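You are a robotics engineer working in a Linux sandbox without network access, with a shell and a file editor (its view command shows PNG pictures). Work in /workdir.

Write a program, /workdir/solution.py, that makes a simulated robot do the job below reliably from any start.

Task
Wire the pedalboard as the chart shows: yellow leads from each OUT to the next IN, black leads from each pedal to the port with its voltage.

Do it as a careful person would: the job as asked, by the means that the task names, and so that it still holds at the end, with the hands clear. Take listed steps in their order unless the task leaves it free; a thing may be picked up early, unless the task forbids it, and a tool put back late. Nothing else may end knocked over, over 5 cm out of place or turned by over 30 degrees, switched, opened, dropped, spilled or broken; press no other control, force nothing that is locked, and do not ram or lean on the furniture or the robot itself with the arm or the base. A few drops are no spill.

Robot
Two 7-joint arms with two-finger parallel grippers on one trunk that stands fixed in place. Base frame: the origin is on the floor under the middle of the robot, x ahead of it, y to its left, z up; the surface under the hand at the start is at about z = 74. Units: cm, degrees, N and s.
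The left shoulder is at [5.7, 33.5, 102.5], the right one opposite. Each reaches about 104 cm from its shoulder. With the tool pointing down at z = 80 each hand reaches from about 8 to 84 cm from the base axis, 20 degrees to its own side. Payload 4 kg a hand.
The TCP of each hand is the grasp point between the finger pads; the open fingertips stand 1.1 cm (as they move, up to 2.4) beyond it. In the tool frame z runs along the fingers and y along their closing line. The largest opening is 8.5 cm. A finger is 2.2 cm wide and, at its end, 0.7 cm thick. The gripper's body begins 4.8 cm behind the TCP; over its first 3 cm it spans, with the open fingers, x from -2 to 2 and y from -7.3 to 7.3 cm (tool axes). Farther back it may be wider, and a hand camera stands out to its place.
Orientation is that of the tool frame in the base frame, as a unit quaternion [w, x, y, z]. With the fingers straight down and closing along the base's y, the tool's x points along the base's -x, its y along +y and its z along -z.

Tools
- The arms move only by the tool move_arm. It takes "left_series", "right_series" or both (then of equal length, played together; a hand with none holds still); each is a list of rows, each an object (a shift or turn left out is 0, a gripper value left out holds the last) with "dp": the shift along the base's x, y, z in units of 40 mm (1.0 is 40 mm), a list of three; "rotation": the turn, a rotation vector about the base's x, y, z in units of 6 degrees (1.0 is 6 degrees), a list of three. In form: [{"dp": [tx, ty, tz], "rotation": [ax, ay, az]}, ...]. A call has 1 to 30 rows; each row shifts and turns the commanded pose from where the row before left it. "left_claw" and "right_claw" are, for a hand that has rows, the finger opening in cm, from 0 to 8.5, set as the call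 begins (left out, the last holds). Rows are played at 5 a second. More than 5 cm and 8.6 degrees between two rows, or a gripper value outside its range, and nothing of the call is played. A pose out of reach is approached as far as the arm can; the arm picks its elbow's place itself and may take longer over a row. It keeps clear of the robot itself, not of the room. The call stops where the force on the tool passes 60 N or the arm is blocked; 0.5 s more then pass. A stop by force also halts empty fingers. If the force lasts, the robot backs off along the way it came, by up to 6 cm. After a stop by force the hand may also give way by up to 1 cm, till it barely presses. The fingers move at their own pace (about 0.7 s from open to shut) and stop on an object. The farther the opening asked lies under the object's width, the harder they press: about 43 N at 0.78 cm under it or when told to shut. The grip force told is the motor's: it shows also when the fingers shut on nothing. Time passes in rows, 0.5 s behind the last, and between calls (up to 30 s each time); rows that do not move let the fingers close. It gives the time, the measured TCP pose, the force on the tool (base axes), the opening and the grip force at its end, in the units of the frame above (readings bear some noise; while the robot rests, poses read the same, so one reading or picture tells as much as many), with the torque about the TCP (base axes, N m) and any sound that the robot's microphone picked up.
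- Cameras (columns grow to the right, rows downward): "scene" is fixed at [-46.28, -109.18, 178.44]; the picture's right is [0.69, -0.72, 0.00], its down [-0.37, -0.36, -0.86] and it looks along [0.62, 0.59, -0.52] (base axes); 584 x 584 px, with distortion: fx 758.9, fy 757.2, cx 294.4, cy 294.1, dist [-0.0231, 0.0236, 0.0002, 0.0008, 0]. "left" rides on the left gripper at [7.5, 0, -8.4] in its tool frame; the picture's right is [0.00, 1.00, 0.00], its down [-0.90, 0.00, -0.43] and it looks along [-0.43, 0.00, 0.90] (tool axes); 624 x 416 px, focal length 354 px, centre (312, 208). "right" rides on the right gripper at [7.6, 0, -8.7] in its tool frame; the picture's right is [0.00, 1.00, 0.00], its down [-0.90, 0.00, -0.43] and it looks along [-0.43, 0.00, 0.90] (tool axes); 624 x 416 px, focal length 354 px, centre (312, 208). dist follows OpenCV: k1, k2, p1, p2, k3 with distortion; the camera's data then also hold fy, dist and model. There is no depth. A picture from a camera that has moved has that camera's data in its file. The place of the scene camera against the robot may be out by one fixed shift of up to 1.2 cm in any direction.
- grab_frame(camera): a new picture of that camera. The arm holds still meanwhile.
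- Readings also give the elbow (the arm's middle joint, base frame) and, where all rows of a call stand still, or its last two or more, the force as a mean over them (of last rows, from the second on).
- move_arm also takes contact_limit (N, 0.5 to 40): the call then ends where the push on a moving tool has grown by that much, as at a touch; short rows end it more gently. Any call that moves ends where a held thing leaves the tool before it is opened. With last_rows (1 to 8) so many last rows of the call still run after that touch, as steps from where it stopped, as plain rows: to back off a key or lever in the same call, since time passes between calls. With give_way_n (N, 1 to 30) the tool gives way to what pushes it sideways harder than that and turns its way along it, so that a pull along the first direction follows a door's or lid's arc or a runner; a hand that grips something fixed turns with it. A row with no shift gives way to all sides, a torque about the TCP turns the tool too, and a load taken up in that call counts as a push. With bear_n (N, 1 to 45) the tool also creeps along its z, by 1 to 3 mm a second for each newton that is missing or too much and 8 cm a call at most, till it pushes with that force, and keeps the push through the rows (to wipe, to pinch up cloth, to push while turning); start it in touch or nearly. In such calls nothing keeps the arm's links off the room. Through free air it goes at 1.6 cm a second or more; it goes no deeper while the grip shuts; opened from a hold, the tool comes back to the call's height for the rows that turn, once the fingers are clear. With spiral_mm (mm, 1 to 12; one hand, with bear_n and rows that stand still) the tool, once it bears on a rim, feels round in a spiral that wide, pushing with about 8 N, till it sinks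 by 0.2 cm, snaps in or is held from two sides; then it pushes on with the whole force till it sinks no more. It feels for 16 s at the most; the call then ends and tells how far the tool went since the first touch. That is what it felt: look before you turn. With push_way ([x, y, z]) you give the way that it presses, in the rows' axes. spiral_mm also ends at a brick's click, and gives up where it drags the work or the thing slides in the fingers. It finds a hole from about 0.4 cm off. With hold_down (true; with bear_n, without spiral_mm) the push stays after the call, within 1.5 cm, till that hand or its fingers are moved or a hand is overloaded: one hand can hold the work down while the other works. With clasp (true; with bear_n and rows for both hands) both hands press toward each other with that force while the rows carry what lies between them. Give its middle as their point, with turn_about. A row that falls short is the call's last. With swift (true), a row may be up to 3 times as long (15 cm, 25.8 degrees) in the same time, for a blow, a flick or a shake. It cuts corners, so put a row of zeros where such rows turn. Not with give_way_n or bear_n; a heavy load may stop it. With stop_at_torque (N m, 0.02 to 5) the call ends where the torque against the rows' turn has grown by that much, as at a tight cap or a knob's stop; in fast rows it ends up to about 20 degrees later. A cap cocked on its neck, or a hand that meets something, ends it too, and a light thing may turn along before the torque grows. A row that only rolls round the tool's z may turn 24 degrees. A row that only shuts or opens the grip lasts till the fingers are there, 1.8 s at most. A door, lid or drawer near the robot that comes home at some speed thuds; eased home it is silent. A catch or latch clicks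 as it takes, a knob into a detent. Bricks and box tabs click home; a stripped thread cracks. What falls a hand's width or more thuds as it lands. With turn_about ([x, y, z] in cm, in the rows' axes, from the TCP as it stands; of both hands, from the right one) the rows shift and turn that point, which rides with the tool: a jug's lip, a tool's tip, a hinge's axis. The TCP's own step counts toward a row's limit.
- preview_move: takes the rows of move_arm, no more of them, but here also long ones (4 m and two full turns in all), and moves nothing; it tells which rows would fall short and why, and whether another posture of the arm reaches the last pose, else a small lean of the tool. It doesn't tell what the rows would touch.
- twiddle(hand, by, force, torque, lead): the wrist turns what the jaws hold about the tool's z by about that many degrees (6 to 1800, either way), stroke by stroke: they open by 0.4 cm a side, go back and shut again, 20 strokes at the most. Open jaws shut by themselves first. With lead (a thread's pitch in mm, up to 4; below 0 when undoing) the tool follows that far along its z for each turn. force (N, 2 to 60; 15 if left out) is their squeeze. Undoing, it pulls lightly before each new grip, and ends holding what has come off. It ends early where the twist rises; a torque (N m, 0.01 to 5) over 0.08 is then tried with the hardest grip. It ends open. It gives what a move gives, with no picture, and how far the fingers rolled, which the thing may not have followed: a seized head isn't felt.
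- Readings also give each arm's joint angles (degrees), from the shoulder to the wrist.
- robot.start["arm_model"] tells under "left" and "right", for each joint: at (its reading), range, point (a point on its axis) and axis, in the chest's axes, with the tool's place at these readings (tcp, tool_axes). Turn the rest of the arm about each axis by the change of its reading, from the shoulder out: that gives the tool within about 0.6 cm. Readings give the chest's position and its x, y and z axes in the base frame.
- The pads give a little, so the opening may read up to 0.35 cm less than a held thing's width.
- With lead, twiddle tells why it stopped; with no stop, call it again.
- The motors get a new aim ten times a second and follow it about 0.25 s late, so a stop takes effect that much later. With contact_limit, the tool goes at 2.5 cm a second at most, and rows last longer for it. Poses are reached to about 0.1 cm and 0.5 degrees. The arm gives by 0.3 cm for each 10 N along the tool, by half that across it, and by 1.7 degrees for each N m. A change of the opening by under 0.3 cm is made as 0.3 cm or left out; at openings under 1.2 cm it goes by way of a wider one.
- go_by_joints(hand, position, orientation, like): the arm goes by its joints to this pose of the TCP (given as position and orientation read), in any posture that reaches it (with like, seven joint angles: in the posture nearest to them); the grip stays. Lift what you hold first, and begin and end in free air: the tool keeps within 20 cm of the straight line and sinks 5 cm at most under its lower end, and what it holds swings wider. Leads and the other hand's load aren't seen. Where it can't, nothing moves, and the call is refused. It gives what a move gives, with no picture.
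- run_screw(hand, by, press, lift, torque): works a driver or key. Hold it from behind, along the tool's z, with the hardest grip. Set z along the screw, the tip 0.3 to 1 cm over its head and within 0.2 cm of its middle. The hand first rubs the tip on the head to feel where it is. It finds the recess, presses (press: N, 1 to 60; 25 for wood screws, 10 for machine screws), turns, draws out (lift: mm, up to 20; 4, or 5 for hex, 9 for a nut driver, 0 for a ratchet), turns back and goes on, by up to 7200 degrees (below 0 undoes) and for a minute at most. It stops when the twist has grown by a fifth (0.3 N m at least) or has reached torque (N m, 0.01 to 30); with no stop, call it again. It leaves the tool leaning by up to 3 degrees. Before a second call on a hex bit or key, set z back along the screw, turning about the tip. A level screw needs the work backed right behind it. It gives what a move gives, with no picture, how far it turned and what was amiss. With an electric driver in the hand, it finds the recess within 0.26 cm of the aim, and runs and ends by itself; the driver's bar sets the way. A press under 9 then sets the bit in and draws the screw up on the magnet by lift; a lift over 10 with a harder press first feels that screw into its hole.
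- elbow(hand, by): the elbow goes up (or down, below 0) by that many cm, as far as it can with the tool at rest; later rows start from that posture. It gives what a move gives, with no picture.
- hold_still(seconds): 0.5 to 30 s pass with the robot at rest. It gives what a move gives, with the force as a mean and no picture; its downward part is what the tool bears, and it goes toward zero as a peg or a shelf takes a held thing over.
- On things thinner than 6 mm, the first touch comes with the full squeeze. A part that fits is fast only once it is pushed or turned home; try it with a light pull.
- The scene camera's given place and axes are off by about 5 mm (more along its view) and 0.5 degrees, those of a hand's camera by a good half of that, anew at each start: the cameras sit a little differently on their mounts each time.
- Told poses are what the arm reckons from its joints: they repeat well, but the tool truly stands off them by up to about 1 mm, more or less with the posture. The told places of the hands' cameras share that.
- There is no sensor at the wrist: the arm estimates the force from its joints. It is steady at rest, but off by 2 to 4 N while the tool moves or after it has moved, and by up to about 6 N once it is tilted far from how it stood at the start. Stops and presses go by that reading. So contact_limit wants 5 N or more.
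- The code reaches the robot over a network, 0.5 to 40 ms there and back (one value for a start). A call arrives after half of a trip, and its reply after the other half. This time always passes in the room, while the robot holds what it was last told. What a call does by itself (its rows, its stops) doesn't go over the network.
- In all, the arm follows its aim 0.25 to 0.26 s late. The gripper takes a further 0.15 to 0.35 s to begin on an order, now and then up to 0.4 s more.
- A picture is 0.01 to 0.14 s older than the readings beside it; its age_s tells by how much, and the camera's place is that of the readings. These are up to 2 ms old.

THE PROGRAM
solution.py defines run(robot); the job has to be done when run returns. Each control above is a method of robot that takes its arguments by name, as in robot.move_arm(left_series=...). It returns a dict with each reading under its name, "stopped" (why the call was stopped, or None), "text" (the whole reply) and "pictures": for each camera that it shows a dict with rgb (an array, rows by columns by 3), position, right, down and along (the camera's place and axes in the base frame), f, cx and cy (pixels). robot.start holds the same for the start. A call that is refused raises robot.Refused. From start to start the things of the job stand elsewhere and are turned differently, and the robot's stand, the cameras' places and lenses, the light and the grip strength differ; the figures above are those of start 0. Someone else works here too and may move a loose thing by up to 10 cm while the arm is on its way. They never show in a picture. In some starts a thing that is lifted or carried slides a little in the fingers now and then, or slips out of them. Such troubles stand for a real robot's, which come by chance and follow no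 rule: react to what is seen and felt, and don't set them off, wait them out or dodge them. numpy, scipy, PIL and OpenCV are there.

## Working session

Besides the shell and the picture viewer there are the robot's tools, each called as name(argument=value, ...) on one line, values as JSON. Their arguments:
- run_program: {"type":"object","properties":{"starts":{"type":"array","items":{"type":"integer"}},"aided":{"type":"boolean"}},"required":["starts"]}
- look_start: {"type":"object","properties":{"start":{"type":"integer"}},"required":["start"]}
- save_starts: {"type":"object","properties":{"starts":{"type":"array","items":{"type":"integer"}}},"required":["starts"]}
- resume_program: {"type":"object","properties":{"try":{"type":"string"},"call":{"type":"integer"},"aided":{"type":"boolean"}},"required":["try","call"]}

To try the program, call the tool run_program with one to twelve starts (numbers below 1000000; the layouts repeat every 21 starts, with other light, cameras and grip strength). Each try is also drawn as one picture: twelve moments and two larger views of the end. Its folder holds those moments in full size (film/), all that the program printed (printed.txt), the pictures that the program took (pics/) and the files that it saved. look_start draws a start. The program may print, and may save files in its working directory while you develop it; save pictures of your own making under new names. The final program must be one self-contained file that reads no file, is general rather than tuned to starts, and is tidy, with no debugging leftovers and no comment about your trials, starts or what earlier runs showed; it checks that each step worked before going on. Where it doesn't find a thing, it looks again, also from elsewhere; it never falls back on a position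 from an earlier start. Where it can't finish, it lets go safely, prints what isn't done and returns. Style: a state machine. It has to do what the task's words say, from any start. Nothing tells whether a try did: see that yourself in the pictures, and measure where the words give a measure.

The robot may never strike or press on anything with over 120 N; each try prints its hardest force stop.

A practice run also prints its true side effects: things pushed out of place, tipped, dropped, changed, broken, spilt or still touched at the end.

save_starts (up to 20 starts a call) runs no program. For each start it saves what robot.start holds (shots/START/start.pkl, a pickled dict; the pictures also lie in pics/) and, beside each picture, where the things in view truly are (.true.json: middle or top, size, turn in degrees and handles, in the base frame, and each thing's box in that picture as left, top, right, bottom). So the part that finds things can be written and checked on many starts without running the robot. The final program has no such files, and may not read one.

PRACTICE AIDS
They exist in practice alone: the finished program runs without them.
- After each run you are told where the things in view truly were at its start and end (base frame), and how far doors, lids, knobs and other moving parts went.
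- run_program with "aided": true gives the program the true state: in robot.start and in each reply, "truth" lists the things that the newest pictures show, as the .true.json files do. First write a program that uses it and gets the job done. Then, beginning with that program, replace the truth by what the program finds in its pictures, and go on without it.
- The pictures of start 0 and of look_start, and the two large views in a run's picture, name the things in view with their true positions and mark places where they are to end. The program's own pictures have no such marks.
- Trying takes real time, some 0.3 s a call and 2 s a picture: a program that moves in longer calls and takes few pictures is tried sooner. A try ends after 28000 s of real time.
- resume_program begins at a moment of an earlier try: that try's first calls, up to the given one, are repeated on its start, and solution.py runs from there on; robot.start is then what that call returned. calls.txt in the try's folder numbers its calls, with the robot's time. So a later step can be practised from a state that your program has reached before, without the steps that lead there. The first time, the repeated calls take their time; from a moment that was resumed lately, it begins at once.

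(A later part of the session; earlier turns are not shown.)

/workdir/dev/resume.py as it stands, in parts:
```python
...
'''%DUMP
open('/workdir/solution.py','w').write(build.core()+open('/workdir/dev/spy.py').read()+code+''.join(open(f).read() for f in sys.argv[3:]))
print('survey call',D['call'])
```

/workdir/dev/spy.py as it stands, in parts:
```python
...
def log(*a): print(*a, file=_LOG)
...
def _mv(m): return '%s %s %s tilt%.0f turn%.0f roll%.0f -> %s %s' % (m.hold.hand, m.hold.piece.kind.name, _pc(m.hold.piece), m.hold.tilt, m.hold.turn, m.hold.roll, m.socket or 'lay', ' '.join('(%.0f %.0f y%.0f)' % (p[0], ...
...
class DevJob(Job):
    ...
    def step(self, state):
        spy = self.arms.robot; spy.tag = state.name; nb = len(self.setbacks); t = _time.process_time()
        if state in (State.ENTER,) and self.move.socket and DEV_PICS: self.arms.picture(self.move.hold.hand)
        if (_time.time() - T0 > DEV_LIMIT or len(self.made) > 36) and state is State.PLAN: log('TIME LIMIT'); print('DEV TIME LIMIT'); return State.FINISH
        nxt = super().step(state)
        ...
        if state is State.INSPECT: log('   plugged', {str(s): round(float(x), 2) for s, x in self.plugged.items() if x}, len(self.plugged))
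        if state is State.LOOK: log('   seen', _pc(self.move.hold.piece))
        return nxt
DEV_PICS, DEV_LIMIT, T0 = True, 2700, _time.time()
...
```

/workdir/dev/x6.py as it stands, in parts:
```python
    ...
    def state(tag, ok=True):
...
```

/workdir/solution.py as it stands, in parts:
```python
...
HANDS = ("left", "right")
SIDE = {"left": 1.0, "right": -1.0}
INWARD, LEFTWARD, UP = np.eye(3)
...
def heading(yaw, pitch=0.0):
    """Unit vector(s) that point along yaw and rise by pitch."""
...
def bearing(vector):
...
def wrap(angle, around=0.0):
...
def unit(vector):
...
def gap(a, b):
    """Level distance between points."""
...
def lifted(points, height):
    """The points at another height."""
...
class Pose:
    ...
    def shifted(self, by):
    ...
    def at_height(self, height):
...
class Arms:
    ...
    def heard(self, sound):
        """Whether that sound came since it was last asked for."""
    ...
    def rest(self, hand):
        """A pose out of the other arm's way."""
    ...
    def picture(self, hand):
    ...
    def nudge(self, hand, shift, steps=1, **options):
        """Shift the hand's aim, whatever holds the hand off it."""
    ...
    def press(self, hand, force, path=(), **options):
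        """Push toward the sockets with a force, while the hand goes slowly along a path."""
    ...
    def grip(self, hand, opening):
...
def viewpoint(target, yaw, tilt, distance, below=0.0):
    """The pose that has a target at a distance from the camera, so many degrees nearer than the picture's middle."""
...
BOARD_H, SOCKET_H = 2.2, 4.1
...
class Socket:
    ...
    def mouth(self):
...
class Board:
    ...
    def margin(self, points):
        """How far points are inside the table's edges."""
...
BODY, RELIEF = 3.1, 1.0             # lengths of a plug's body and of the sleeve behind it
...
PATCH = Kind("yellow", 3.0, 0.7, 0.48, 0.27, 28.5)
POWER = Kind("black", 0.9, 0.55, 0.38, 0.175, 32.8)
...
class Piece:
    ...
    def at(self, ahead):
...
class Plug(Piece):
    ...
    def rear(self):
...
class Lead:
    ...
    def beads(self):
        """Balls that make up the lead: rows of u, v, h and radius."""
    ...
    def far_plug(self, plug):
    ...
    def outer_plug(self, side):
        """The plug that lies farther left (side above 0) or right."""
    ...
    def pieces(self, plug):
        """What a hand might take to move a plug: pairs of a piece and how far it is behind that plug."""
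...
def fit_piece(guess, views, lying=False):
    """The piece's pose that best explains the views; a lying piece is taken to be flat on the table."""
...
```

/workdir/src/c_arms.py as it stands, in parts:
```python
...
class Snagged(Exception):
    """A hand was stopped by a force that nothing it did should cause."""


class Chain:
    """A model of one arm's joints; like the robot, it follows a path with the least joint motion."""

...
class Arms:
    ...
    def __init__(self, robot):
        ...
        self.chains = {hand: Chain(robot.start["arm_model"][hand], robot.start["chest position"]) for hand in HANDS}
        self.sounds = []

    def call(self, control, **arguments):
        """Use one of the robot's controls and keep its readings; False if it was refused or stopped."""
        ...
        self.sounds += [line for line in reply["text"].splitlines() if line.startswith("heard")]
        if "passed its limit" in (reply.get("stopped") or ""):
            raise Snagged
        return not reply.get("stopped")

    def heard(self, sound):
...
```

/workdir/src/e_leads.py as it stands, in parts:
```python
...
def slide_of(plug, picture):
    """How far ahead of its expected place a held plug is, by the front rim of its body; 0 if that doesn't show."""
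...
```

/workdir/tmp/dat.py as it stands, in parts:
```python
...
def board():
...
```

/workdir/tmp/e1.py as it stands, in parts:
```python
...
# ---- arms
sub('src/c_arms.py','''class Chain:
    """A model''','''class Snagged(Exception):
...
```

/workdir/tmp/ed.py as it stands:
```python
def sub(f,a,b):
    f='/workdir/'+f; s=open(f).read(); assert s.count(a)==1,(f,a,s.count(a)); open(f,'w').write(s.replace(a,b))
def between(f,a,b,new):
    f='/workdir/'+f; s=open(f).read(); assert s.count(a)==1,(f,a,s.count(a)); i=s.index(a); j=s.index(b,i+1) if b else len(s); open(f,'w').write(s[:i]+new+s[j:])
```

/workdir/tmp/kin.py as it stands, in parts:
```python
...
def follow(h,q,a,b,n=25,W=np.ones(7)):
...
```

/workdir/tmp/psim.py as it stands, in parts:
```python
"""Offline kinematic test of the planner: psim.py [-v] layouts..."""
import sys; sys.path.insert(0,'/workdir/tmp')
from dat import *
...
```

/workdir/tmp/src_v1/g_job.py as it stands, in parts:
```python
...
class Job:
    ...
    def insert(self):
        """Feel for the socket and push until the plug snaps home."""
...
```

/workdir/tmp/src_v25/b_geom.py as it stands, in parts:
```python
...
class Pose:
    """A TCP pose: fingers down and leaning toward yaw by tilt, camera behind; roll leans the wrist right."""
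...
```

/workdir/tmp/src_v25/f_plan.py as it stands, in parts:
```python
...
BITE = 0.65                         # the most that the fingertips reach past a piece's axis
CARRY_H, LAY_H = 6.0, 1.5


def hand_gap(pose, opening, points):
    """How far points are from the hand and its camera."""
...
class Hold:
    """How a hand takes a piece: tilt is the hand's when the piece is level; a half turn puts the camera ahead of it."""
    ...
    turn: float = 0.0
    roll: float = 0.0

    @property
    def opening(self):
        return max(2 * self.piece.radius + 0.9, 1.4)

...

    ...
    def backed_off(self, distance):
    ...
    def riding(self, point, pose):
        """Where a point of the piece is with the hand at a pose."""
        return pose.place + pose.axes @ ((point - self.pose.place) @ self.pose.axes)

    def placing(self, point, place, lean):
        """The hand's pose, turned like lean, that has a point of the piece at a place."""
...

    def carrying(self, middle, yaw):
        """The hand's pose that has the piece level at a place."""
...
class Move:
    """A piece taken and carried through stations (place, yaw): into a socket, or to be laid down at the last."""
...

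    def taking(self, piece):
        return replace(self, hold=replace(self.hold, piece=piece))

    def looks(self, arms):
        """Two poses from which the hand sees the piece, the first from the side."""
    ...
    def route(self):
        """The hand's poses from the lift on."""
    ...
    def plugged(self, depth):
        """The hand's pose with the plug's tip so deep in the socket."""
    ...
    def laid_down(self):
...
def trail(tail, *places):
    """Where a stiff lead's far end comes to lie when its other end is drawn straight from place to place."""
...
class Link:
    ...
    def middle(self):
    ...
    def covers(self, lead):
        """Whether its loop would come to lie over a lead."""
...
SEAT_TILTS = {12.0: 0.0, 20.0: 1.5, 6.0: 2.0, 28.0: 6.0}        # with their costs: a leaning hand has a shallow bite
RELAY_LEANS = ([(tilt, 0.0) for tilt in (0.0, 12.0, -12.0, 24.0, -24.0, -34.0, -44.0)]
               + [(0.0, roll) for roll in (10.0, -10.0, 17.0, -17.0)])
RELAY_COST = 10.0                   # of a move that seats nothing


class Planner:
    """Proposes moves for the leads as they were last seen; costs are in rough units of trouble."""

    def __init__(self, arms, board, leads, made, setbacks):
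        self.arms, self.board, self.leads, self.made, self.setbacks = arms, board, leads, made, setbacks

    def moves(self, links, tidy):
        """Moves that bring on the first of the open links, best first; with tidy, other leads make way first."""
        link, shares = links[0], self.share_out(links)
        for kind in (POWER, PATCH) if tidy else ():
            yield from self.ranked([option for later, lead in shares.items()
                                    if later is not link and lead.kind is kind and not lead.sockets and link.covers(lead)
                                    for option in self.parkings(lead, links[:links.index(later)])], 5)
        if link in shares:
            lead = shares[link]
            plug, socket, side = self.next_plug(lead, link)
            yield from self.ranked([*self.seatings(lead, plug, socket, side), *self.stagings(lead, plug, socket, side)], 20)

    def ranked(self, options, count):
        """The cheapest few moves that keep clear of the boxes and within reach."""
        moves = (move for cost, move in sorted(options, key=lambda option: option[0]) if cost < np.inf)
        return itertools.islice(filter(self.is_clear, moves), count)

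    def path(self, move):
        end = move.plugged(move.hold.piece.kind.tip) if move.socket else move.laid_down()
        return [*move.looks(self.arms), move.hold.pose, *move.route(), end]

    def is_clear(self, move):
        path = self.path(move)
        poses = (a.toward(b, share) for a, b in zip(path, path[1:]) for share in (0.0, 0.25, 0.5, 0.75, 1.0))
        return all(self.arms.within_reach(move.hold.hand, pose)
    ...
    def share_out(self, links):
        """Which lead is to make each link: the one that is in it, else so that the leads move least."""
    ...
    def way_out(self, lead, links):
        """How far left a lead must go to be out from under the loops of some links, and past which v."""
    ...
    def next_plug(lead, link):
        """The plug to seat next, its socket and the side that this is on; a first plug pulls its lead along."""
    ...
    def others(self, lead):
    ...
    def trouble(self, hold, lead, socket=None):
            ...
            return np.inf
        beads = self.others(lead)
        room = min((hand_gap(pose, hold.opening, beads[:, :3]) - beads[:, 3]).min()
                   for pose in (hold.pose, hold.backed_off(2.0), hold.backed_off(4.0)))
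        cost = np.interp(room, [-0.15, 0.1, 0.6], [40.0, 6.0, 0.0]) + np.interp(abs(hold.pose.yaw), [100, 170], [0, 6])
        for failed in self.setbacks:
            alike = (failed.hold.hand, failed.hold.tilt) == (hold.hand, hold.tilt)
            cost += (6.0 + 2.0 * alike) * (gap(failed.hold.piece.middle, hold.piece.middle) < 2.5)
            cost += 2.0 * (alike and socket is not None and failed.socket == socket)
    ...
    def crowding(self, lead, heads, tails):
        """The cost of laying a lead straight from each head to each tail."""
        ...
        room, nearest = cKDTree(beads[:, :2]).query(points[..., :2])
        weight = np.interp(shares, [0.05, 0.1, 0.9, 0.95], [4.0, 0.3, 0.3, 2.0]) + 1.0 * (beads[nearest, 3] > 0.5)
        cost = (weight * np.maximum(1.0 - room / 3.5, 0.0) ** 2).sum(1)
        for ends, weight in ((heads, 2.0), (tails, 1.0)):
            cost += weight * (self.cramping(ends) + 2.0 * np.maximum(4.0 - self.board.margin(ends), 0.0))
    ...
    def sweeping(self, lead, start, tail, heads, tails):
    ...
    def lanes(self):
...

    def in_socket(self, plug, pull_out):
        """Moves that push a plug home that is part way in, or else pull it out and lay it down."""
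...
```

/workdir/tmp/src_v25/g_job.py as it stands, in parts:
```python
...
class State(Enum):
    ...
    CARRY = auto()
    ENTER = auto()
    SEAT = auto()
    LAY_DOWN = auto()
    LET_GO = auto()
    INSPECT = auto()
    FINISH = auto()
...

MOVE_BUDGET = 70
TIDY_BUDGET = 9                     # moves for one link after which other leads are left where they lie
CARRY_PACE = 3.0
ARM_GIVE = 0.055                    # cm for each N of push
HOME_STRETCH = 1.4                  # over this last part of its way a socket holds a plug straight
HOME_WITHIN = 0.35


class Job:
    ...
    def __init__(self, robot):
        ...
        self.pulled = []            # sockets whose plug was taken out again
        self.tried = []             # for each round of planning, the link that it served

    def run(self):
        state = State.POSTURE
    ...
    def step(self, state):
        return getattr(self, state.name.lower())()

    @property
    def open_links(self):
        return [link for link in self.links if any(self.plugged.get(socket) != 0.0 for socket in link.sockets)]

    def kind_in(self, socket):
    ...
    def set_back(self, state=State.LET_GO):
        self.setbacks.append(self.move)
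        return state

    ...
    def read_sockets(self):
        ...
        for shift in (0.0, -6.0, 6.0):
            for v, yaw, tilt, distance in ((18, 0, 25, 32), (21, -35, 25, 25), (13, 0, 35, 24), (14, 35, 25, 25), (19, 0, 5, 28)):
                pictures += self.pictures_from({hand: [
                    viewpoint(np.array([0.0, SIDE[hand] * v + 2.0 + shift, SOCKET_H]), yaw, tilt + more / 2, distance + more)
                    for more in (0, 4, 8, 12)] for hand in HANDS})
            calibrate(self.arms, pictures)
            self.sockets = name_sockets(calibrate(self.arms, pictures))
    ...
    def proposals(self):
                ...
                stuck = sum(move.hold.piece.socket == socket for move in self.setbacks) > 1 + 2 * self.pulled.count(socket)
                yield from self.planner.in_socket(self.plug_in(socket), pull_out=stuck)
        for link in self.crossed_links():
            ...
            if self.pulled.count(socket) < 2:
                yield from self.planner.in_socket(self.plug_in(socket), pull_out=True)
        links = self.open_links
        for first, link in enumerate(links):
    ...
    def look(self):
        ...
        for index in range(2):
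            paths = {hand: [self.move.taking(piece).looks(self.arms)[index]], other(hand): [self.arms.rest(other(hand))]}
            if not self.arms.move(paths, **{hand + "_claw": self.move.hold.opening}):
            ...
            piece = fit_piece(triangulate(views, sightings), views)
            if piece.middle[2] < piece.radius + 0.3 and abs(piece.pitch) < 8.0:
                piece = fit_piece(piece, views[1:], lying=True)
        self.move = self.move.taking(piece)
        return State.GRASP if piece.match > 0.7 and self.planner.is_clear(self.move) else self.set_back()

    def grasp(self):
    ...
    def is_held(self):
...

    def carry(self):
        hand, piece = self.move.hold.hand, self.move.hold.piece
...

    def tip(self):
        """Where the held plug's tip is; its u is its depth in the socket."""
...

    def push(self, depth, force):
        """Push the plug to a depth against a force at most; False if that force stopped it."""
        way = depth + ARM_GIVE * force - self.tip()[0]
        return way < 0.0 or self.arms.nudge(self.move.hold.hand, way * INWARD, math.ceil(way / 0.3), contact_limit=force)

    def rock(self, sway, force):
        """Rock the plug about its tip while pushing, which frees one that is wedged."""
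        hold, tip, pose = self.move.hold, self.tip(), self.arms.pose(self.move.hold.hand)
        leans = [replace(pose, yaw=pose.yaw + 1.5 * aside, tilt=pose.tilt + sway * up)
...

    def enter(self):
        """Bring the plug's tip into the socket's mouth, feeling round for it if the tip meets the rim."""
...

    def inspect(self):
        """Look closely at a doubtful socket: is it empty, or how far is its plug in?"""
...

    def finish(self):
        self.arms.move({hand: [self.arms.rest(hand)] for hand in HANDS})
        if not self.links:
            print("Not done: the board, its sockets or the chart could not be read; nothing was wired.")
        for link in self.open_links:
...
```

```bash
cd /workdir; cat > tmp/e2.py <<'EOF'
import sys; sys.path.insert(0,'/workdir/tmp')
from ed import *
F='src/f_plan.py'
sub(F,'''CARRY_H, LAY_H = 6.0, 1.5
''','''SAG = 0.1                           # a lifted piece hangs so much lower in the fingers
CARRY_H, LAY_H = 6.5, 1.5
STANDOFF = 1.0                      # between a socket and the tip that is about to enter it
''')
sub(F,'''    roll: float = 0.0

    @property
    def opening(self):''','''    roll: float = 0.0
    slide: float = 0.0              # how far the piece has slid ahead in the fingers

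    @property
    def opening(self):''')
between(F,'''        return pose.place + pose.axes @ ((point - self.pose.place) @ self.pose.axes)
''','''    def placing(''','''        offset = point + self.slide * self.piece.axis - SAG * UP - self.pose.place
        return pose.place + pose.axes @ (offset @ self.pose.axes)

    def held(self, pose):
        """The piece with the hand at a pose."""
        axis = self.riding(self.piece.at(1.0), pose) - self.riding(self.piece.middle, pose)
        return replace(self.piece, middle=self.riding(self.piece.middle, pose), yaw=bearing(axis),
                       pitch=math.degrees(math.asin(axis[2])))

''')
sub(F,'''    def taking(self, piece):
        return replace(self, hold=replace(self.hold, piece=piece))
''','''    def holding(self, **changes):
        return replace(self, hold=replace(self.hold, **changes))
''')
between(F,'''RELAY_LEANS = (''','''    def ranked(''','''RELAY_LEANS = ([(tilt, 0.0) for tilt in (0.0, 12.0, -12.0, 24.0, -24.0, -34.0, -44.0)]
               + [(0.0, roll) for roll in (10.0, -10.0, 17.0, -17.0)])
MOST_ROLL = {PATCH: 17.0, POWER: 10.0}      # with more, the upper finger misses the plug
RELAY_COST = 10.0                   # of a move that seats nothing
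MOST_PUSH = 5.0                     # a lead that is pushed farther along itself bows out
NEAR_END = 9.0                      # a plug follows a piece of cable that is held so near to it
BEST_LANE = {PATCH: -9.0, POWER: -14.0}     # a stiff lead swings outward when its plug is turned to a socket


class Planner:
    """Proposes moves for the leads as they were last seen; costs are in rough units of trouble."""

    def __init__(self, arms, board, leads, made, setbacks):
        self.arms, self.board, self.leads, self.made, self.setbacks = arms, board, leads, made, setbacks

    def moves(self, links, tidy):
        """Moves that bring on the first of the open links, best first; with tidy, other leads make way first."""
        link, shares = links[0], self.share_out(links)
        begun = link in shares and shares[link].sockets
        for kind in (POWER, PATCH) if tidy else ():
            options = []
            for later, lead in shares.items():
                if later is not link and lead.kind is kind and not lead.sockets:
                    shift, limit = self.way_out(lead, links[:links.index(later)])
                    if shift < -20.0 or (shift and link.covers(lead) and (begun or shift < 0)):
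                        options += self.parkings(lead, np.sign(shift), limit)
            yield from self.ranked(options, 5)
        if link in shares:
            lead = shares[link]
            plug, socket, side = self.next_plug(lead, link)
            yield from self.ranked([*self.seatings(lead, plug, socket, side), *self.stagings(lead, plug, socket, side),
                                    *self.clearings(lead, plug)], 20)

''')
sub(F,'''    def is_clear(self, move):
        path = self.path(move)
        poses =''','''    def is_clear(self, move, path=None):
        path = path or self.path(move)
        poses =''')
between(F,'''        beads = self.others(lead)
        room = min(''','''        cost = np.interp(room,''','''        beads = self.others(lead)
        if not isinstance(hold.piece, Plug) and gap(beads[:, :3], hold.piece.middle).min() < 0.6:
            return np.inf
        berths = beads[:, 3] + np.clip(beads[:, 2] - 1.0, 0.0, 0.8)     # the fingers' links can catch a raised cable
        room = min((hand_gap(pose, hold.opening, beads[:, :3]) - berths).min()
                   for pose in (hold.pose, hold.backed_off(2.0), hold.backed_off(4.0)))
''')
sub(F,'''        weight = np.interp(shares, [0.05, 0.1, 0.9, 0.95], [4.0, 0.3, 0.3, 2.0]) + 1.0 * (beads[nearest, 3] > 0.5)
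''','''        weight = np.interp(shares, [0.05, 0.1, 0.9, 0.95], [4.0, 0.3, 0.3, 2.0])
        weight = np.where(beads[nearest, 3] > 0.5, 1.0 + 1.5 * weight, weight)
''')
between(F,'''    def in_socket(self, plug, pull_out):''',None,'''    def in_socket(self, socket, pull_out):
        """Moves that push a plug home that is part way in, or else pull it out and lay it down."""
        holds = [Hold(hand, plug, tilt) for lead in self.leads for plug in lead.plugs if plug.socket == socket
                 for hand, tilt in itertools.product(HANDS, SEAT_TILTS)]
        return self.ranked([(self.strain(hold.hand, hold.tilt, socket),
                             self.withdrawal(hold, socket) if pull_out else Move(hold, [], socket)) for hold in holds], 6)

    def withdrawal(self, hold, socket):
        """The move that takes a held plug back from a socket, to a good place for another try."""
        lead, plug = min(((lead, plug) for lead in self.leads for plug in lead.plugs if lead.kind is hold.piece.kind),
                         key=lambda pair: gap(pair[1].middle, hold.piece.middle))
        stations = self.approach(lead.kind, socket)[::-1]
        start, far = stations[-1][0], lead.far_plug(plug)
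        if not far.socket:
            far = replace(far, middle=trail(far.middle, plug.middle, start))
        side = math.copysign(1.0, socket.v - far.middle[1])
        spots, _, yaws, _, costs = self.spots(lead, start, far, side)
        for best in np.argsort(costs + self.staging_cost(lead, socket, side, spots, yaws))[:40]:
            move = Move(hold, stations + [(spots[best], yaws[best])])
            if self.is_clear(move, [hold.carrying(*stations[-1]), move.route()[-1], move.laid_down()]):
                return move
        return Move(hold, stations + [(start - 6.0 * INWARD, 0.0)])

    @staticmethod
    def approach(kind, socket):
        """The last stations before a socket."""
        ready = socket.mouth - (BODY / 2 + kind.tip + STANDOFF) * INWARD
        return [(lifted(ready, CARRY_H), 0.0), (ready, 0.0)]

    def seatings(self, lead, plug, socket, side):
        """Ways to carry a plug straight into its socket."""
        if not plug.match:
            return
        start, yaw = lifted(plug.middle, CARRY_H), wrap(plug.yaw, 90.0 * side)
        way, approach, routes = side * (socket.v - start[1]), self.approach(lead.kind, socket), []
        if lead.sockets or way < 8.0:
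            routes.append((0.0, [(np.array([-9.5, (start[1] + socket.v) / 2, CARRY_H]), yaw / 2)] + approach))
        else:
            for lane in self.lanes():
                stations = [(np.array([lane, v, CARRY_H]), 90.0 * side)
                            for v in (start[1] + side * min(way - 7.0, 10.0), socket.v - side * 7.0)] + approach
                tail = trail(lead.far_plug(plug).middle, start, *(place for place, _ in stations[:3]))
                head = np.array([-12.0, socket.v, 0.0])
                routes.append((0.3 * self.crowding(lead, head[None], tail[None])[0]
                               + 0.2 * abs(lane - BEST_LANE[lead.kind]), stations))
        least = min(cost for cost, _ in routes)
        for hand, tilt in itertools.product(HANDS, SEAT_TILTS):
            hold = Hold(hand, replace(plug, yaw=yaw), tilt)
            trouble = self.trouble(hold, lead, socket) + self.strain(hand, tilt, socket)
            for cost, stations in routes:
                yield trouble + min(cost - least, 5.0), Move(hold, stations, socket)

    def staging_cost(self, lead, socket, side, spots, yaws):
        """How ill plugs that lie at spots are placed for one hand to take them and seat them."""
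        reached = np.zeros(len(spots), bool)
        for hand, tilt in itertools.product(HANDS, list(SEAT_TILTS)[:2]):
            if self.strain(hand, tilt, socket) < 4.0:
                reached |= self.arms.slack(hand, lifted(spots, 2.5), heading(yaws, tilt - 90.0)) > 4.0
        past = side * (spots[:, 1] - socket.v)
        return ~reached * (10.0 + 0.5 * np.abs(past)) + 0.5 * np.maximum(past, 0.0) * (not lead.sockets)

    def stagings(self, lead, plug, socket, side):
        """Ways to lay a plug where one hand can take it and seat it."""
        return self.relays(lead, plug, side, lambda spots, yaws, _: self.staging_cost(lead, socket, side, spots, yaws))

    def parkings(self, lead, side, limit):
        """Ways to pull a lead by its outer end to one side, till all of it is past a v."""
        def shortfall(spots, _, tails):
            under = side * (limit - tails[:, 1]) + BODY / 2 + lead.kind.tip + 1.5
            return 3.0 * np.maximum(under, 0.0) + 0.2 * (np.abs(tails[:, 0] - BEST_LANE[lead.kind])
                                                         + np.abs(spots[:, 0] - BEST_LANE[lead.kind]))

        return self.relays(lead, lead.outer_plug(side), side, shortfall)

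    def clearings(self, lead, plug):
        """Ways to shift the loose leads that lie against another's plug."""
        def shortfall(spots, _, tails):
            lines = spots[:, None] + np.linspace(-0.1, 1.1, 25)[:, None] * (tails - spots)[:, None]
            to_ends = np.minimum(*(gap(spots, end.middle) for end in loose.plugs))
            return 4.0 * np.maximum(4.5 - gap(lines, plug.middle).min(1), 0.0) + 0.3 * to_ends

        for loose in self.leads:
            if loose is not lead and not loose.sockets and gap(loose.beads[:, :3], plug.middle).min() < 3.0:
                for side in (1.0, -1.0):
                    yield from self.relays(loose, loose.outer_plug(side), side, shortfall)

    def retrievals(self):
        """Moves that fetch an end which hangs over the front edge: its cable is lifted high and swung inward."""
        options = []
        for lead in self.leads:
            anchor, plug = lead.plugs
            for piece, _ in lead.pieces(plug) if not plug.match and plug.middle[0] < self.board.front else ():
                if isinstance(piece, Plug) or not 1.2 < self.board.margin(piece.middle) < 6.0:
                    continue
                side = math.copysign(1.0, piece.middle[1] - anchor.middle[1])
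                aside = math.sqrt(max((gap(piece.middle, anchor.rear) - 3.0) ** 2 - (anchor.rear[0] + 9.0) ** 2, 9.0))
                piece = replace(piece, yaw=wrap(piece.yaw, 90.0 * side))
                stations = [(lifted(piece.middle, 11.0) + 3.0 * INWARD, piece.yaw),
                            (np.array([-9.0, anchor.middle[1] + side * aside, 10.0]), 80.0 * side)]
                for hand, turn, tilt in itertools.product(HANDS, (0.0, -180.0 * side), (0.0, 12.0, -12.0)):
                    hold = Hold(hand, piece, tilt, turn)
                    options.append((self.trouble(hold, lead) + self.board.margin(piece.middle) + 0.1 * abs(tilt),
                                    Move(hold, stations)))
        return self.ranked([option for option in options if option[0] < 25.0], 6)

    def spots(self, lead, start, far, side):
        """Places to lay a plug that is at start: each with the last straight run to it, its yaw, tail and cost."""
        along = np.arange(self.board.right + 3.0, self.board.left - 2.0, 1.5)
        spots = np.stack(np.meshgrid(self.lanes(), along, CARRY_H), -1).reshape(-1, 3)
        shifts = spots - start
        run = np.maximum(np.abs(shifts[:, 1:2]) - 12.0, 0.0) * np.sign(shifts[:, 1:2]) * LEFTWARD
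        if far.socket:
            tails = np.tile([-10.0, far.socket.v + 3.0 * side, 0.0], (len(spots), 1))
            slack = lead.kind.cable_length - gap(spots, tails)
            costs = np.where((slack > 4.5) & (slack < 14.0), 0.5 * slack - 2.0, np.inf)
        else:
            tails = trail(far.middle, start, spots - run, spots)
            push = shifts @ unit(lifted(far.middle - start, 0.0))
            costs = (np.where(push < MOST_PUSH, 0.6 * np.maximum(push, 0.0), np.inf)
                     + self.sweeping(lead, start, far.middle, spots - run, trail(far.middle, start, spots - run)))
        yaws = wrap(bearing(spots - tails), 90.0 * side)
        costs = costs + self.crowding(lead, spots, tails) + 0.05 * gap(spots, start)
        return spots, run, yaws, tails, np.where(np.abs(yaws - 90.0 * side) < 60.0, costs, np.inf)

    def relays(self, lead, plug, side, shortfall):
        """Ways to lay a plug down elsewhere, held by itself or its cable; shortfall rates the places."""
        start = lifted(plug.middle, CARRY_H)
        spots, run, yaws, tails, costs = self.spots(lead, start, lead.far_plug(plug), side)
        costs = costs + RELAY_COST + shortfall(spots, yaws, tails)
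        for piece, behind in lead.pieces(plug):
            flipped = behind > 0 and isinstance(piece, Plug)
            piece = replace(piece, yaw=wrap(piece.yaw, 90.0 * side * (-1 if flipped else 1)))
            if behind < NEAR_END:
                facing, places, follows = yaws, spots - behind * heading(yaws), True
            else:
                facing, places = np.full(len(spots), piece.yaw), piece.middle + lifted(spots - start, CARRY_H - piece.middle[2])
                follows = (gap(spots, start) < 9.0) & (np.abs((spots - start) @ piece.axis) < MOST_PUSH)
            safe = np.minimum(self.board.margin(places), self.board.margin(spots)) > (4.5 if behind else 0.0)
            rated = np.where(follows & safe & (gap(places, piece.middle) > 3.0), costs + self.staleness(lead, places), np.inf)
            most_roll = MOST_ROLL[lead.kind] * isinstance(piece, Plug)
            for hand, half_turn, (tilt, roll) in itertools.product(HANDS, (0.0, 180.0), RELAY_LEANS):
                hold = Hold(hand, piece, tilt, -math.copysign(half_turn, piece.yaw), roll)
                trouble = self.trouble(hold, lead) if abs(roll) <= most_roll and rated.min() < np.inf else np.inf
                if trouble < np.inf:
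                    reached = self.arms.slack(hand, lifted(places, 3.0), heading(facing + hold.turn, tilt - 90.0)) > 2.5
                    best = np.where(reached, rated, np.inf).argmin()
                    stations = [(places[best] - run[best], facing[best]), (places[best], facing[best])]
                    awkward = ((0.06 * abs(tilt) + 0.025 * roll ** 2) * (1 + bool(behind)) + bool(half_turn)
                               + 0.5 * behind + (lead.kind is POWER) * max(behind - NEAR_END, 0.0))
                    yield (rated[best] if reached[best] else np.inf) + trouble + awkward, Move(hold, stations)

    def staleness(self, lead, places):
        """The cost of laying something down again where the last few moves did, which gets nowhere."""
        return sum(6.0 * (gap(places, move.stations[-1][0]) < 4.5) for move in self.made[-8:]
                   if not move.socket and move.hold.piece.kind is lead.kind)
''')
G='src/g_job.py'
sub(G,'''    ENTER = auto()
    SEAT = auto()
    LAY_DOWN = auto()
    LET_GO = auto()
''','''    AIM = auto()
    ENTER = auto()
    SEAT = auto()
    WITHDRAW = auto()
    LAY_DOWN = auto()
    LET_GO = auto()
    UNHOOK = auto()
''')
sub(G,'''CARRY_PACE = 3.0
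''','''SNAG_BUDGET = 8
SNAG_FORCE = 14.0                   # a move with or near a cable ends at this pull
''')
sub(G,'''        self.tried = []             # for each round of planning, the link that it served
''','''        self.tried = []             # for each round of planning, the link that it served
        self.snags = 0
''')
sub(G,'''        return getattr(self, state.name.lower())()
''','''        try:
            return getattr(self, state.name.lower())()
        except Snagged:
            self.snags += 1
            return State.UNHOOK
''')
sub(G,'''        self.setbacks.append(self.move)
        return state''','''        self.setbacks.append(self.made[-1])
        return state''')
sub(G,'''            for v, yaw, tilt, distance in ((18, 0, 25, 32), (21, -35, 25, 25), (13, 0, 35, 24), (14, 35, 25, 25), (19, 0, 5, 28)):
                pictures += self.pictures_from({hand: [
                    viewpoint(np.array([0.0, SIDE[hand] * v + 2.0 + shift, SOCKET_H]), yaw, tilt + more / 2, distance + more)
                    for more in (0, 4, 8, 12)] for hand in HANDS})
''','''            for v, yaw, tilt, distance, below in SOCKET_VIEWS:
                pictures += self.pictures_from({hand: [
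                    viewpoint(np.array([0.0, SIDE[hand] * v + 2.0 + shift, SOCKET_H]), yaw, tilt + more / 2, distance + more, below)
                    for more in (0, 4, 8, 12)] for hand in HANDS})
''')
sub(G,'''MOVE_BUDGET = 70
''','''SOCKET_VIEWS = ((18, 0, 25, 32, 0), (21, -35, 25, 25, 0), (13, 0, 35, 24, 0), (14, 35, 25, 25, 0), (19, 0, 5, 28, 0),
                (16, 0, 0, 28, -18))        # how far to the hand's side, then as viewpoint takes them
MOVE_BUDGET = 70
''')
sub(G,'''                yield from self.planner.in_socket(self.plug_in(socket), pull_out=stuck)''','''                yield from self.planner.in_socket(socket, pull_out=stuck)''')
sub(G,'''                yield from self.planner.in_socket(self.plug_in(socket), pull_out=True)
''','''                yield from self.planner.in_socket(socket, pull_out=True)
        yield from self.planner.retrievals()
''')
sub(G,'''self.move.taking(piece).looks(self.arms)[index]''','''self.move.holding(piece=piece).looks(self.arms)[index]''')
sub(G,'''            if piece.middle[2] < piece.radius + 0.3 and abs(piece.pitch) < 8.0:
                piece = fit_piece(piece, views[1:], lying=True)
        self.move = self.move.taking(piece)
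        return State.GRASP if piece.match > 0.7 and self.planner.is_clear(self.move) else self.set_back()
''','''            if piece.middle[2] < piece.radius + 0.45 and piece.pitch > -8.0:
                piece = fit_piece(piece, views[1:], lying=True)
        for share in (0.0, 0.5, 1.0):
            move = self.move.holding(piece=piece, tilt=self.move.hold.tilt - share * piece.pitch * (-1 if self.move.hold.turn else 1))
            if piece.match > 0.7 and self.planner.is_clear(move):
                self.move = move
                return State.GRASP
        return self.set_back()
''')
between(G,'''    def carry(self):''','''    def tip(self):''','''    def follow(self, path):
        """Take the working hand along a path; False if something held it back."""
        return self.arms.move({self.move.hold.hand: path}, pace=2.5, contact_limit=SNAG_FORCE)

    def carry(self):
        hold = self.move.hold
        if hold.piece.socket and self.move.socket:
            return State.SEAT
        if hold.piece.socket:
            self.pulled.append(hold.piece.socket)
            self.doubtful.add(hold.piece.socket)
            self.back_out(hold.piece.socket)
        arrived = self.follow(self.move.route())
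        if not self.is_held():
            return self.set_back()
        if arrived:
            return State.AIM if self.move.socket else State.LAY_DOWN
        here = hold.held(self.arms.pose(hold.hand))
        place = here.middle + min(gap(hold.piece.middle, here.middle), 4.0) * unit(lifted(hold.piece.middle - here.middle, 0.0))
        self.move = Move(hold, [(place + min(-9.0 - place[0], 0.0) * INWARD, wrap(here.yaw, hold.piece.yaw))])
        self.follow(self.move.route()[-1:])
        return self.set_back(State.LAY_DOWN)

    def aim(self):
        """See where the plug sits in the fingers now, and bring its tip before the socket's mouth."""
        hold, arms = self.move.hold, self.arms
        self.move = self.move.holding(slide=slide_of(hold.held(arms.pose(hold.hand)), arms.picture(hold.hand)))
        self.doubtful.add(self.move.socket)
        arms.heard("snap")
        arrived = arms.move({hold.hand: [self.move.plugged(-0.6)]}, pace=0.6)
        return State.ENTER if arrived and self.is_held() else State.WITHDRAW

''')
sub(G,'''math.ceil(way / 0.3), contact_limit=force)''','''math.ceil(way / 0.25), contact_limit=force)''')
between(G,'''    def enter(self):''','''    def inspect(self):''','''    def back_out(self, socket):
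        """Draw the held plug straight back from a socket."""
        way = self.tip()[0] + STANDOFF
        self.plugged.pop(socket, None)
        self.arms.nudge(self.move.hold.hand, -way * INWARD, math.ceil(abs(way) / 0.4 + 0.1), contact_limit=30.0)

    def enter(self):
        """Push the tip into the socket's mouth, feeling round for it if the tip meets the rim."""
        self.push(ENTERED + 0.4, 10.0)
        if self.tip()[0] > ENTERED:
            return State.SEAT
        self.arms.press(self.move.hold.hand, 9.0, spiral_mm=4.5)
        return State.SEAT if "sank" in (self.arms.reading["stopped"] or "") or self.tip()[0] > ENTERED else State.WITHDRAW

    def seat(self):
        """Push until the plug snaps home: gently where it could wedge, and rocking it where it sticks."""
        socket, home = self.move.socket, self.move.hold.piece.kind.tip
        straight = home - HOME_STRETCH
        self.doubtful.add(socket)
        for sway in (0.0, 2.5, 4.5, 6.5):
            if sway:
                self.rock(*((sway, 11.0) if self.tip()[0] < straight else (2.5, 18.0)))
            if self.tip()[0] < straight:
                self.push(straight, 14.0)
            if self.tip()[0] > straight - 0.1:
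                self.push(home, 22.0)
            if self.arms.heard("snap"):
                self.plugged[socket] = 0.0
                return State.LET_GO
            if not self.is_held():
                break
        if self.tip()[0] < STAYS_IN and not self.move.hold.piece.socket:
            return State.WITHDRAW
        self.plugged[socket] = float(np.clip(home - self.tip()[0], HOME_WITHIN, home))
        return self.set_back()

    def withdraw(self):
        """Take a plug that did not go in back to a free place on the table."""
        if not self.is_held():
            return self.set_back()
        self.back_out(self.move.socket)
        self.move = self.planner.withdrawal(self.move.hold, self.move.socket)
        self.follow(self.move.route()[1:])
        return self.set_back(State.LAY_DOWN)

    def lay_down(self):
        hold = self.move.hold
        pose = self.arms.pose(hold.hand)
        self.follow([pose.shifted((LAY_H - hold.held(pose).middle[2]) * UP)])
        return State.LET_GO

    def let_go(self):
        hold = self.move.hold
        if self.arms.opening(hold.hand) < hold.opening - 0.3:
            self.arms.grip(hold.hand, hold.opening - 0.1)
        pose = self.arms.pose(hold.hand)
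        if not self.follow([pose.shifted(3.0 * UP - 0.3 * INWARD)]):
            raise Snagged
        self.arms.move({hold.hand: [pose.shifted(9.0 * UP - 2.0 * INWARD)]}, pace=2.0)
        if self.arms.heard("pop"):
            self.doubtful.update(self.plugged)
        return State.INSPECT if self.doubtful else State.SURVEY

    def unhook(self):
        """Free a hand that has caught a cable: give the cable slack, open wide and leave it to one side."""
        if not self.move or self.snags > SNAG_BUDGET:
            return State.FINISH
        hold = self.move.hold
        low = replace(hold.pose, place=np.append(np.minimum(hold.pose.place[:2], [-9.0, np.inf]), 8.0), tilt=0.0, roll=0.0)
        away = low.shifted(5.0 * heading(low.yaw + 180.0 * self.snags))
        self.doubtful.update(self.plugged)
        self.arms.move({hold.hand: [low]}, pace=2.0, contact_limit=25.0)
        self.arms.grip(hold.hand, 7.0)
        if not self.follow([away, away.at_height(28.0)]):
            raise Snagged
        return State.INSPECT if self.doubtful else State.SURVEY

''')
sub(G,'''HOME_WITHIN = 0.35
''','''HOME_WITHIN = 0.35
ENTERED, STAYS_IN = 0.5, 1.1        # depths at which a tip is surely past the rim, and carries its plug
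''')
sub(G,'''    def finish(self):
        self.arms.move({hand: [self.arms.rest(hand)] for hand in HANDS})
''','''    def finish(self):
        if self.snags <= SNAG_BUDGET:
            self.arms.move({hand: [self.arms.rest(hand)] for hand in HANDS})
''')
sub('dev/spy.py','''        if state in (State.ENTER,) and self.move.socket and DEV_PICS: self.arms.picture(self.move.hold.hand)
''','')
sub('dev/spy.py','''        if state is State.LOOK: log(''','''        if state is State.AIM: log('   slide %.2f' % self.move.hold.slide)
        if state in (State.ENTER, State.SEAT): log('   depth %.2f' % self.tip()[0])
        if state is State.WITHDRAW: log('   withdraw', _mv(self.move))
        if state is State.LOOK: log(''')
EOF
python3 tmp/e2.py && python3 dev/build.py dev/spy.py && python3 -m pyflakes solution.py 2>&1 | head; time python3 tmp/psim.py -v 0 1 6 9 15
```

```text
python3.13: No module named pyflakes
0 21 open 0 cable 3 r B(-7,-40)t-34>(-14,-55) | r B(-5,-36)t-24>(-9,-53) | r B(-3,-51)>(-8,-58) | r Y(-18,7)>(-16,-55) | l Y(-8,9)t28>greIN | l Y(-2,45)>(-9,52) | l Y(-8,13)t12>bluOUT | l Yc(-5,25)t12>(-8,24) | l Y(-7,17)t12>bluIN | l Y(-9,41)t12>redOUT | r B(-5,-16)R>(-15,-1) | l B(-15,-1)t12>red9V | l Bc(-12,10)t12>(-16,9) | l B(-14,-4)t12>gre9V | r B(-10,-17)t28>blu12V | r B(-12,-15)t12>gre12V | r Bc(-4,-33)t-44T>(-9,-30) | r B(-8,-17)t12>gre18V | r B(-10,-28)t12>gre18V | r Y(-16,-21)t20>greOUT | r Y(-14,-41)t20>broIN
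1 19 open 0 cable 1 r B(-16,-49)>(-16,-52) | r B(-16,-41)>(-14,-56) | r Y(-4,-3)R>(-8,-58) | r Y(-9,6)t12>greIN | l Y(-4,40)>(-9,52) | l Y(-11,13)t12>bluOUT | l Y(-6,18)t12>bluIN | l Y(-10,41)t12>redOUT | l B(-14,-3)>(-16,26) | l B(-16,26)t12>red9V | l Bc(-13,10)>(-8,9) | r B(-6,-4)t12>gre9V | r B(-6,-15)t20>blu12V | r B(-13,-15)t12>gre12V | r B(-11,-19)t12>gre18V | r B(-12,-28)t12>gre18V | r Y(-6,-24)R>(-9,-22) | r Y(-9,-22)t20>greOUT | r Y(-9,-41)t20>broIN
6 19 open 0 cable 3 l B(-7,-50)t-44T>(-14,-53) | l Y(-11,3)t-44T>(-10,-55) | l Yc(-3,33)>(-8,33) | l Yc(-5,17)t12>(-10,16) | l Y(-7,5)t12>greIN | l Y(-10,13)t12>bluOUT | l Y(-16,9)t12>bluIN | l Y(-15,41)t12>redOUT | l B(-15,-2)t12>red9V | l B(-14,-2)t12>gre9V | l B(-18,-5)t12>blu12V | l B(-13,-15)t12>gre12V | l B(-6,-16)t12>gre18V | l Yc(-11,-34)>(-7,-31) | l Y(-9,-52)t-44T>(-14,-55) | l B(-12,-28)t12>gre18V | l Y(-8,-22)>(-10,-20) | l Y(-10,-20)t20>greOUT | l Y(-12,-41)t20>broIN
9 18 open 0 cable 3 r B(-6,-45)>(-8,-53) | r Y(-8,4)t-12>(-16,-58) | r Y(-12,4)t6>greIN | l Y(-11,13)t12>bluOUT | l Y(-15,9)t12>bluIN | l Y(-16,41)t12>redOUT | l B(-17,0)t12>red9V | l Bc(-12,10)>(-16,9) | l B(-14,-4)t12>gre9V | r Bc(-10,-47)>(-16,-45) | r Bc(-4,-19)t-44T>(-8,8) | l B(-8,13)t-12>(-16,14) | l B(-16,14)t12>blu12V | l B(-12,-15)t12>gre12V | r B(-7,-16)t12>gre18V | r B(-9,-28)t12>gre18V | r Y(-14,-24)t20>greOUT | r Y(-14,-41)t20>broIN
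15 19 open 0 cable 3 r B(-7,-35)t-12>(-15,-53) | r B(-11,-41)R>(-9,-56) | r Y(-6,3)>(-12,-58) | r Y(-11,7)t12>greIN | l Y(-4,46)>(-9,52) | r Y(-13,13)t12>bluOUT | l Yc(-5,33)>(-11,32) | l Y(-8,17)t12>bluIN | l Y(-12,41)t12>redOUT | r B(-14,-14)t20>red9V | r Bc(-13,10)>(-8,9) | r B(-6,-4)t12>gre9V | r B(-7,-16)t12>blu12V | r B(-14,-14)t12>gre12V | r B(-12,-19)t12>gre18V | r Yc(-11,-33)>(-14,-32) | r B(-10,-28)t12>gre18V | r Y(-15,-23)t20>greOUT | r Y(-11,-41)t20>broIN
real	0m23.287s
user	0m23.230s
sys	0m0.166s
```

```bash
cd /workdir; cat > tmp/e3.py <<'EOF'
import sys; sys.path.insert(0,'/workdir/tmp')
from ed import *
F='src/f_plan.py'; G='src/g_job.py'; C='src/c_arms.py'
sub(C,'''    """A hand was stopped by a force that nothing it did should cause."""
''','''    """A hand was stopped by a force that nothing it did should cause."""

    def __init__(self, hand):
        self.hand = hand
''')
sub(C,'''        if "passed its limit" in (reply.get("stopped") or ""):
            raise Snagged
        return not reply.get("stopped")
''','''        self.stop = reply.get("stopped") or ""
        if "passed its limit" in self.stop:
            raise Snagged("left" if "left hand" in self.stop else "right")
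        return not self.stop
''')
sub(C,'''        self.sounds = []

''','''        self.sounds, self.stop = [], ""

''')
sub(F,'''np.clip(beads[:, 2] - 1.0, 0.0, 0.8)     # the fingers' links can catch a raised cable''','''np.interp(beads[:, 2], [2.9, 3.4], [0.0, 0.8])     # the fingers' links can catch a high cable''')
sub(F,'''                routes.append((0.3 * self.crowding(lead, head[None], tail[None])[0]
                               + 0.2 * abs(lane - BEST_LANE[lead.kind]), stations))
''','''                hemmed = max(4.0 - gap(self.others(lead)[:, :3], tail).min(), 0.0)
                routes.append((0.3 * self.crowding(lead, head[None], tail[None])[0] + 2.0 * hemmed
                               + 0.2 * abs(lane - BEST_LANE[lead.kind]), stations))
''')
sub(G,'''        self.snags = 0
''','''        self.snags = []             # the hand of each snag
        self.last_down = {}         # for each hand, its last pose among the cables
''')
sub(G,'''        except Snagged:
            self.snags += 1
            return State.UNHOOK
''','''        except Snagged as snag:
            self.snags.append(snag.hand)
            return State.UNHOOK
''')
sub(G,'''            self.back_out(hold.piece.socket)
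''','''            if not self.back_out(hold.piece.socket):
                return self.set_back()
''')
between(G,'''    def push(self, depth, force):''','''    def rock(''','''    def push(self, depth, force):
        """Push the plug to a depth against a force at most, and ease off again."""
        arms, hand = self.arms, self.move.hold.hand
        way, start = depth + ARM_GIVE * force - self.tip()[0], arms.pose(hand).place[0]
        if way > 0.0 and arms.nudge(hand, way * INWARD, math.ceil(way / 0.25), contact_limit=force):
            arms.nudge(hand, (arms.pose(hand).place[0] - start - way) * INWARD)

''')
between(G,'''    def back_out(self, socket):''','''    def enter(self):''','''    def back_out(self, socket):
        """Draw the held plug straight back from a socket; False if it stays in."""
        for _ in range(3):
            way = self.tip()[0] + STANDOFF
            if way < 0.4:
                self.plugged.pop(socket, None)
                return True
            self.arms.nudge(self.move.hold.hand, -way * INWARD, math.ceil(way / 0.4), contact_limit=30.0)
        return False

''')
sub(G,'''"sank" in (self.arms.reading["stopped"] or "") or''','''"sank" in self.arms.stop or''')
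sub(G,'''        if not self.is_held():
            return self.set_back()
        self.back_out(self.move.socket)
''','''        if not (self.back_out(self.move.socket) and self.is_held()):
            return self.set_back()
''')
sub(G,'''        pose = self.arms.pose(hold.hand)
        if not self.follow([pose.shifted(3.0 * UP - 0.3 * INWARD)]):
            raise Snagged
''','''        pose = self.last_down[hold.hand] = self.arms.pose(hold.hand)
        if not self.follow([pose.shifted(3.0 * UP - 0.4 * INWARD)]):
            raise Snagged(hold.hand)
''')
between(G,'''        if not self.move or self.snags > SNAG_BUDGET:''','''    def inspect(self):''','''        hand = self.snags[-1]
        if hand not in self.last_down or len(self.snags) > SNAG_BUDGET:
            return State.FINISH
        (u, v, _), yaw = self.last_down[hand].place, self.last_down[hand].yaw
        low = Pose(np.array([min(u, -9.0), v, 8.0]), yaw)
        away = low.shifted(5.0 * heading(yaw + 180.0 * len(self.snags)))
        self.doubtful.update(self.plugged)
        self.arms.move({hand: [low]}, pace=2.0, contact_limit=25.0)
        self.arms.grip(hand, 7.0)
        if not self.arms.move({hand: [away, away.at_height(28.0)]}, contact_limit=SNAG_FORCE):
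            raise Snagged(hand)
        return self.set_back(State.INSPECT if self.doubtful else State.SURVEY)

''')
sub(G,'''        if self.snags <= SNAG_BUDGET:''','''        if len(self.snags) <= SNAG_BUDGET:''')
EOF
python3 tmp/e3.py && python3 dev/build.py dev/spy.py; time python3 tmp/psim.py; python3 tmp/psim.py -v 1 6
```

```text
0 21 open 0 cable 3 
1 19 open 0 cable 1 
2 18 open 0 cable 1 
3 14 open 0 cable 0 
4 19 open 0 cable 1 
5 18 open 0 cable 1 
6 19 open 0 cable 3 
7 15 open 0 cable 0 
8 19 open 0 cable 2 
9 18 open 0 cable 3 
10 20 open 0 cable 2 
11 18 open 0 cable 1 
12 20 open 0 cable 1 
13 16 open 0 cable 2 
14 20 open 0 cable 3 
15 19 open 0 cable 3 
16 22 open 0 cable 2 
17 17 open 0 cable 0 
18 18 open 0 cable 1 
19 19 open 0 cable 3 
20 18 open 0 cable 2 
1 19 open 0 cable 1 r B(-16,-49)>(-16,-52) | r B(-16,-41)>(-14,-56) | r Y(-4,-3)R>(-8,-58) | r Y(-9,6)t12>greIN | l Y(-4,40)>(-9,52) | l Y(-11,13)t12>bluOUT | l Y(-6,18)t12>bluIN | l Y(-10,41)t12>redOUT | l B(-14,-3)>(-16,26) | l B(-16,26)t12>red9V | l Bc(-12,8)>(-8,7) | r B(-7,-4)t12>gre9V | r B(-6,-15)t20>blu12V | r B(-14,-14)t12>gre12V | r B(-11,-19)t12>gre18V | r B(-12,-28)t12>gre18V | r Y(-6,-24)R>(-9,-22) | r Y(-9,-22)t20>greOUT | r Y(-9,-41)t20>broIN
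6 19 open 0 cable 3 l B(-7,-50)t-44T>(-14,-53) | l Y(-11,3)t-44T>(-10,-55) | l Yc(-3,33)>(-8,33) | l Yc(-5,17)t12>(-10,16) | l Y(-7,5)t12>greIN | l Y(-10,13)t12>bluOUT | l Y(-16,9)t12>bluIN | l Y(-15,41)t12>redOUT | l B(-15,-2)t12>red9V | l Bc(-13,8)>(-7,7) | l B(-7,-4)t12>gre9V | l B(-18,-5)t12>blu12V | l B(-13,-14)t12>gre12V | l B(-6,-16)t12>gre18V | l Y(-11,-21)R>(-8,-22) | l B(-12,-28)t12>gre18V | l Y(-8,-22)>(-12,-20) | l Y(-12,-20)t20>greOUT | l Y(-11,-41)t20>broIN
real	1m33.402s
user	1m33.116s
sys	0m0.342s
```

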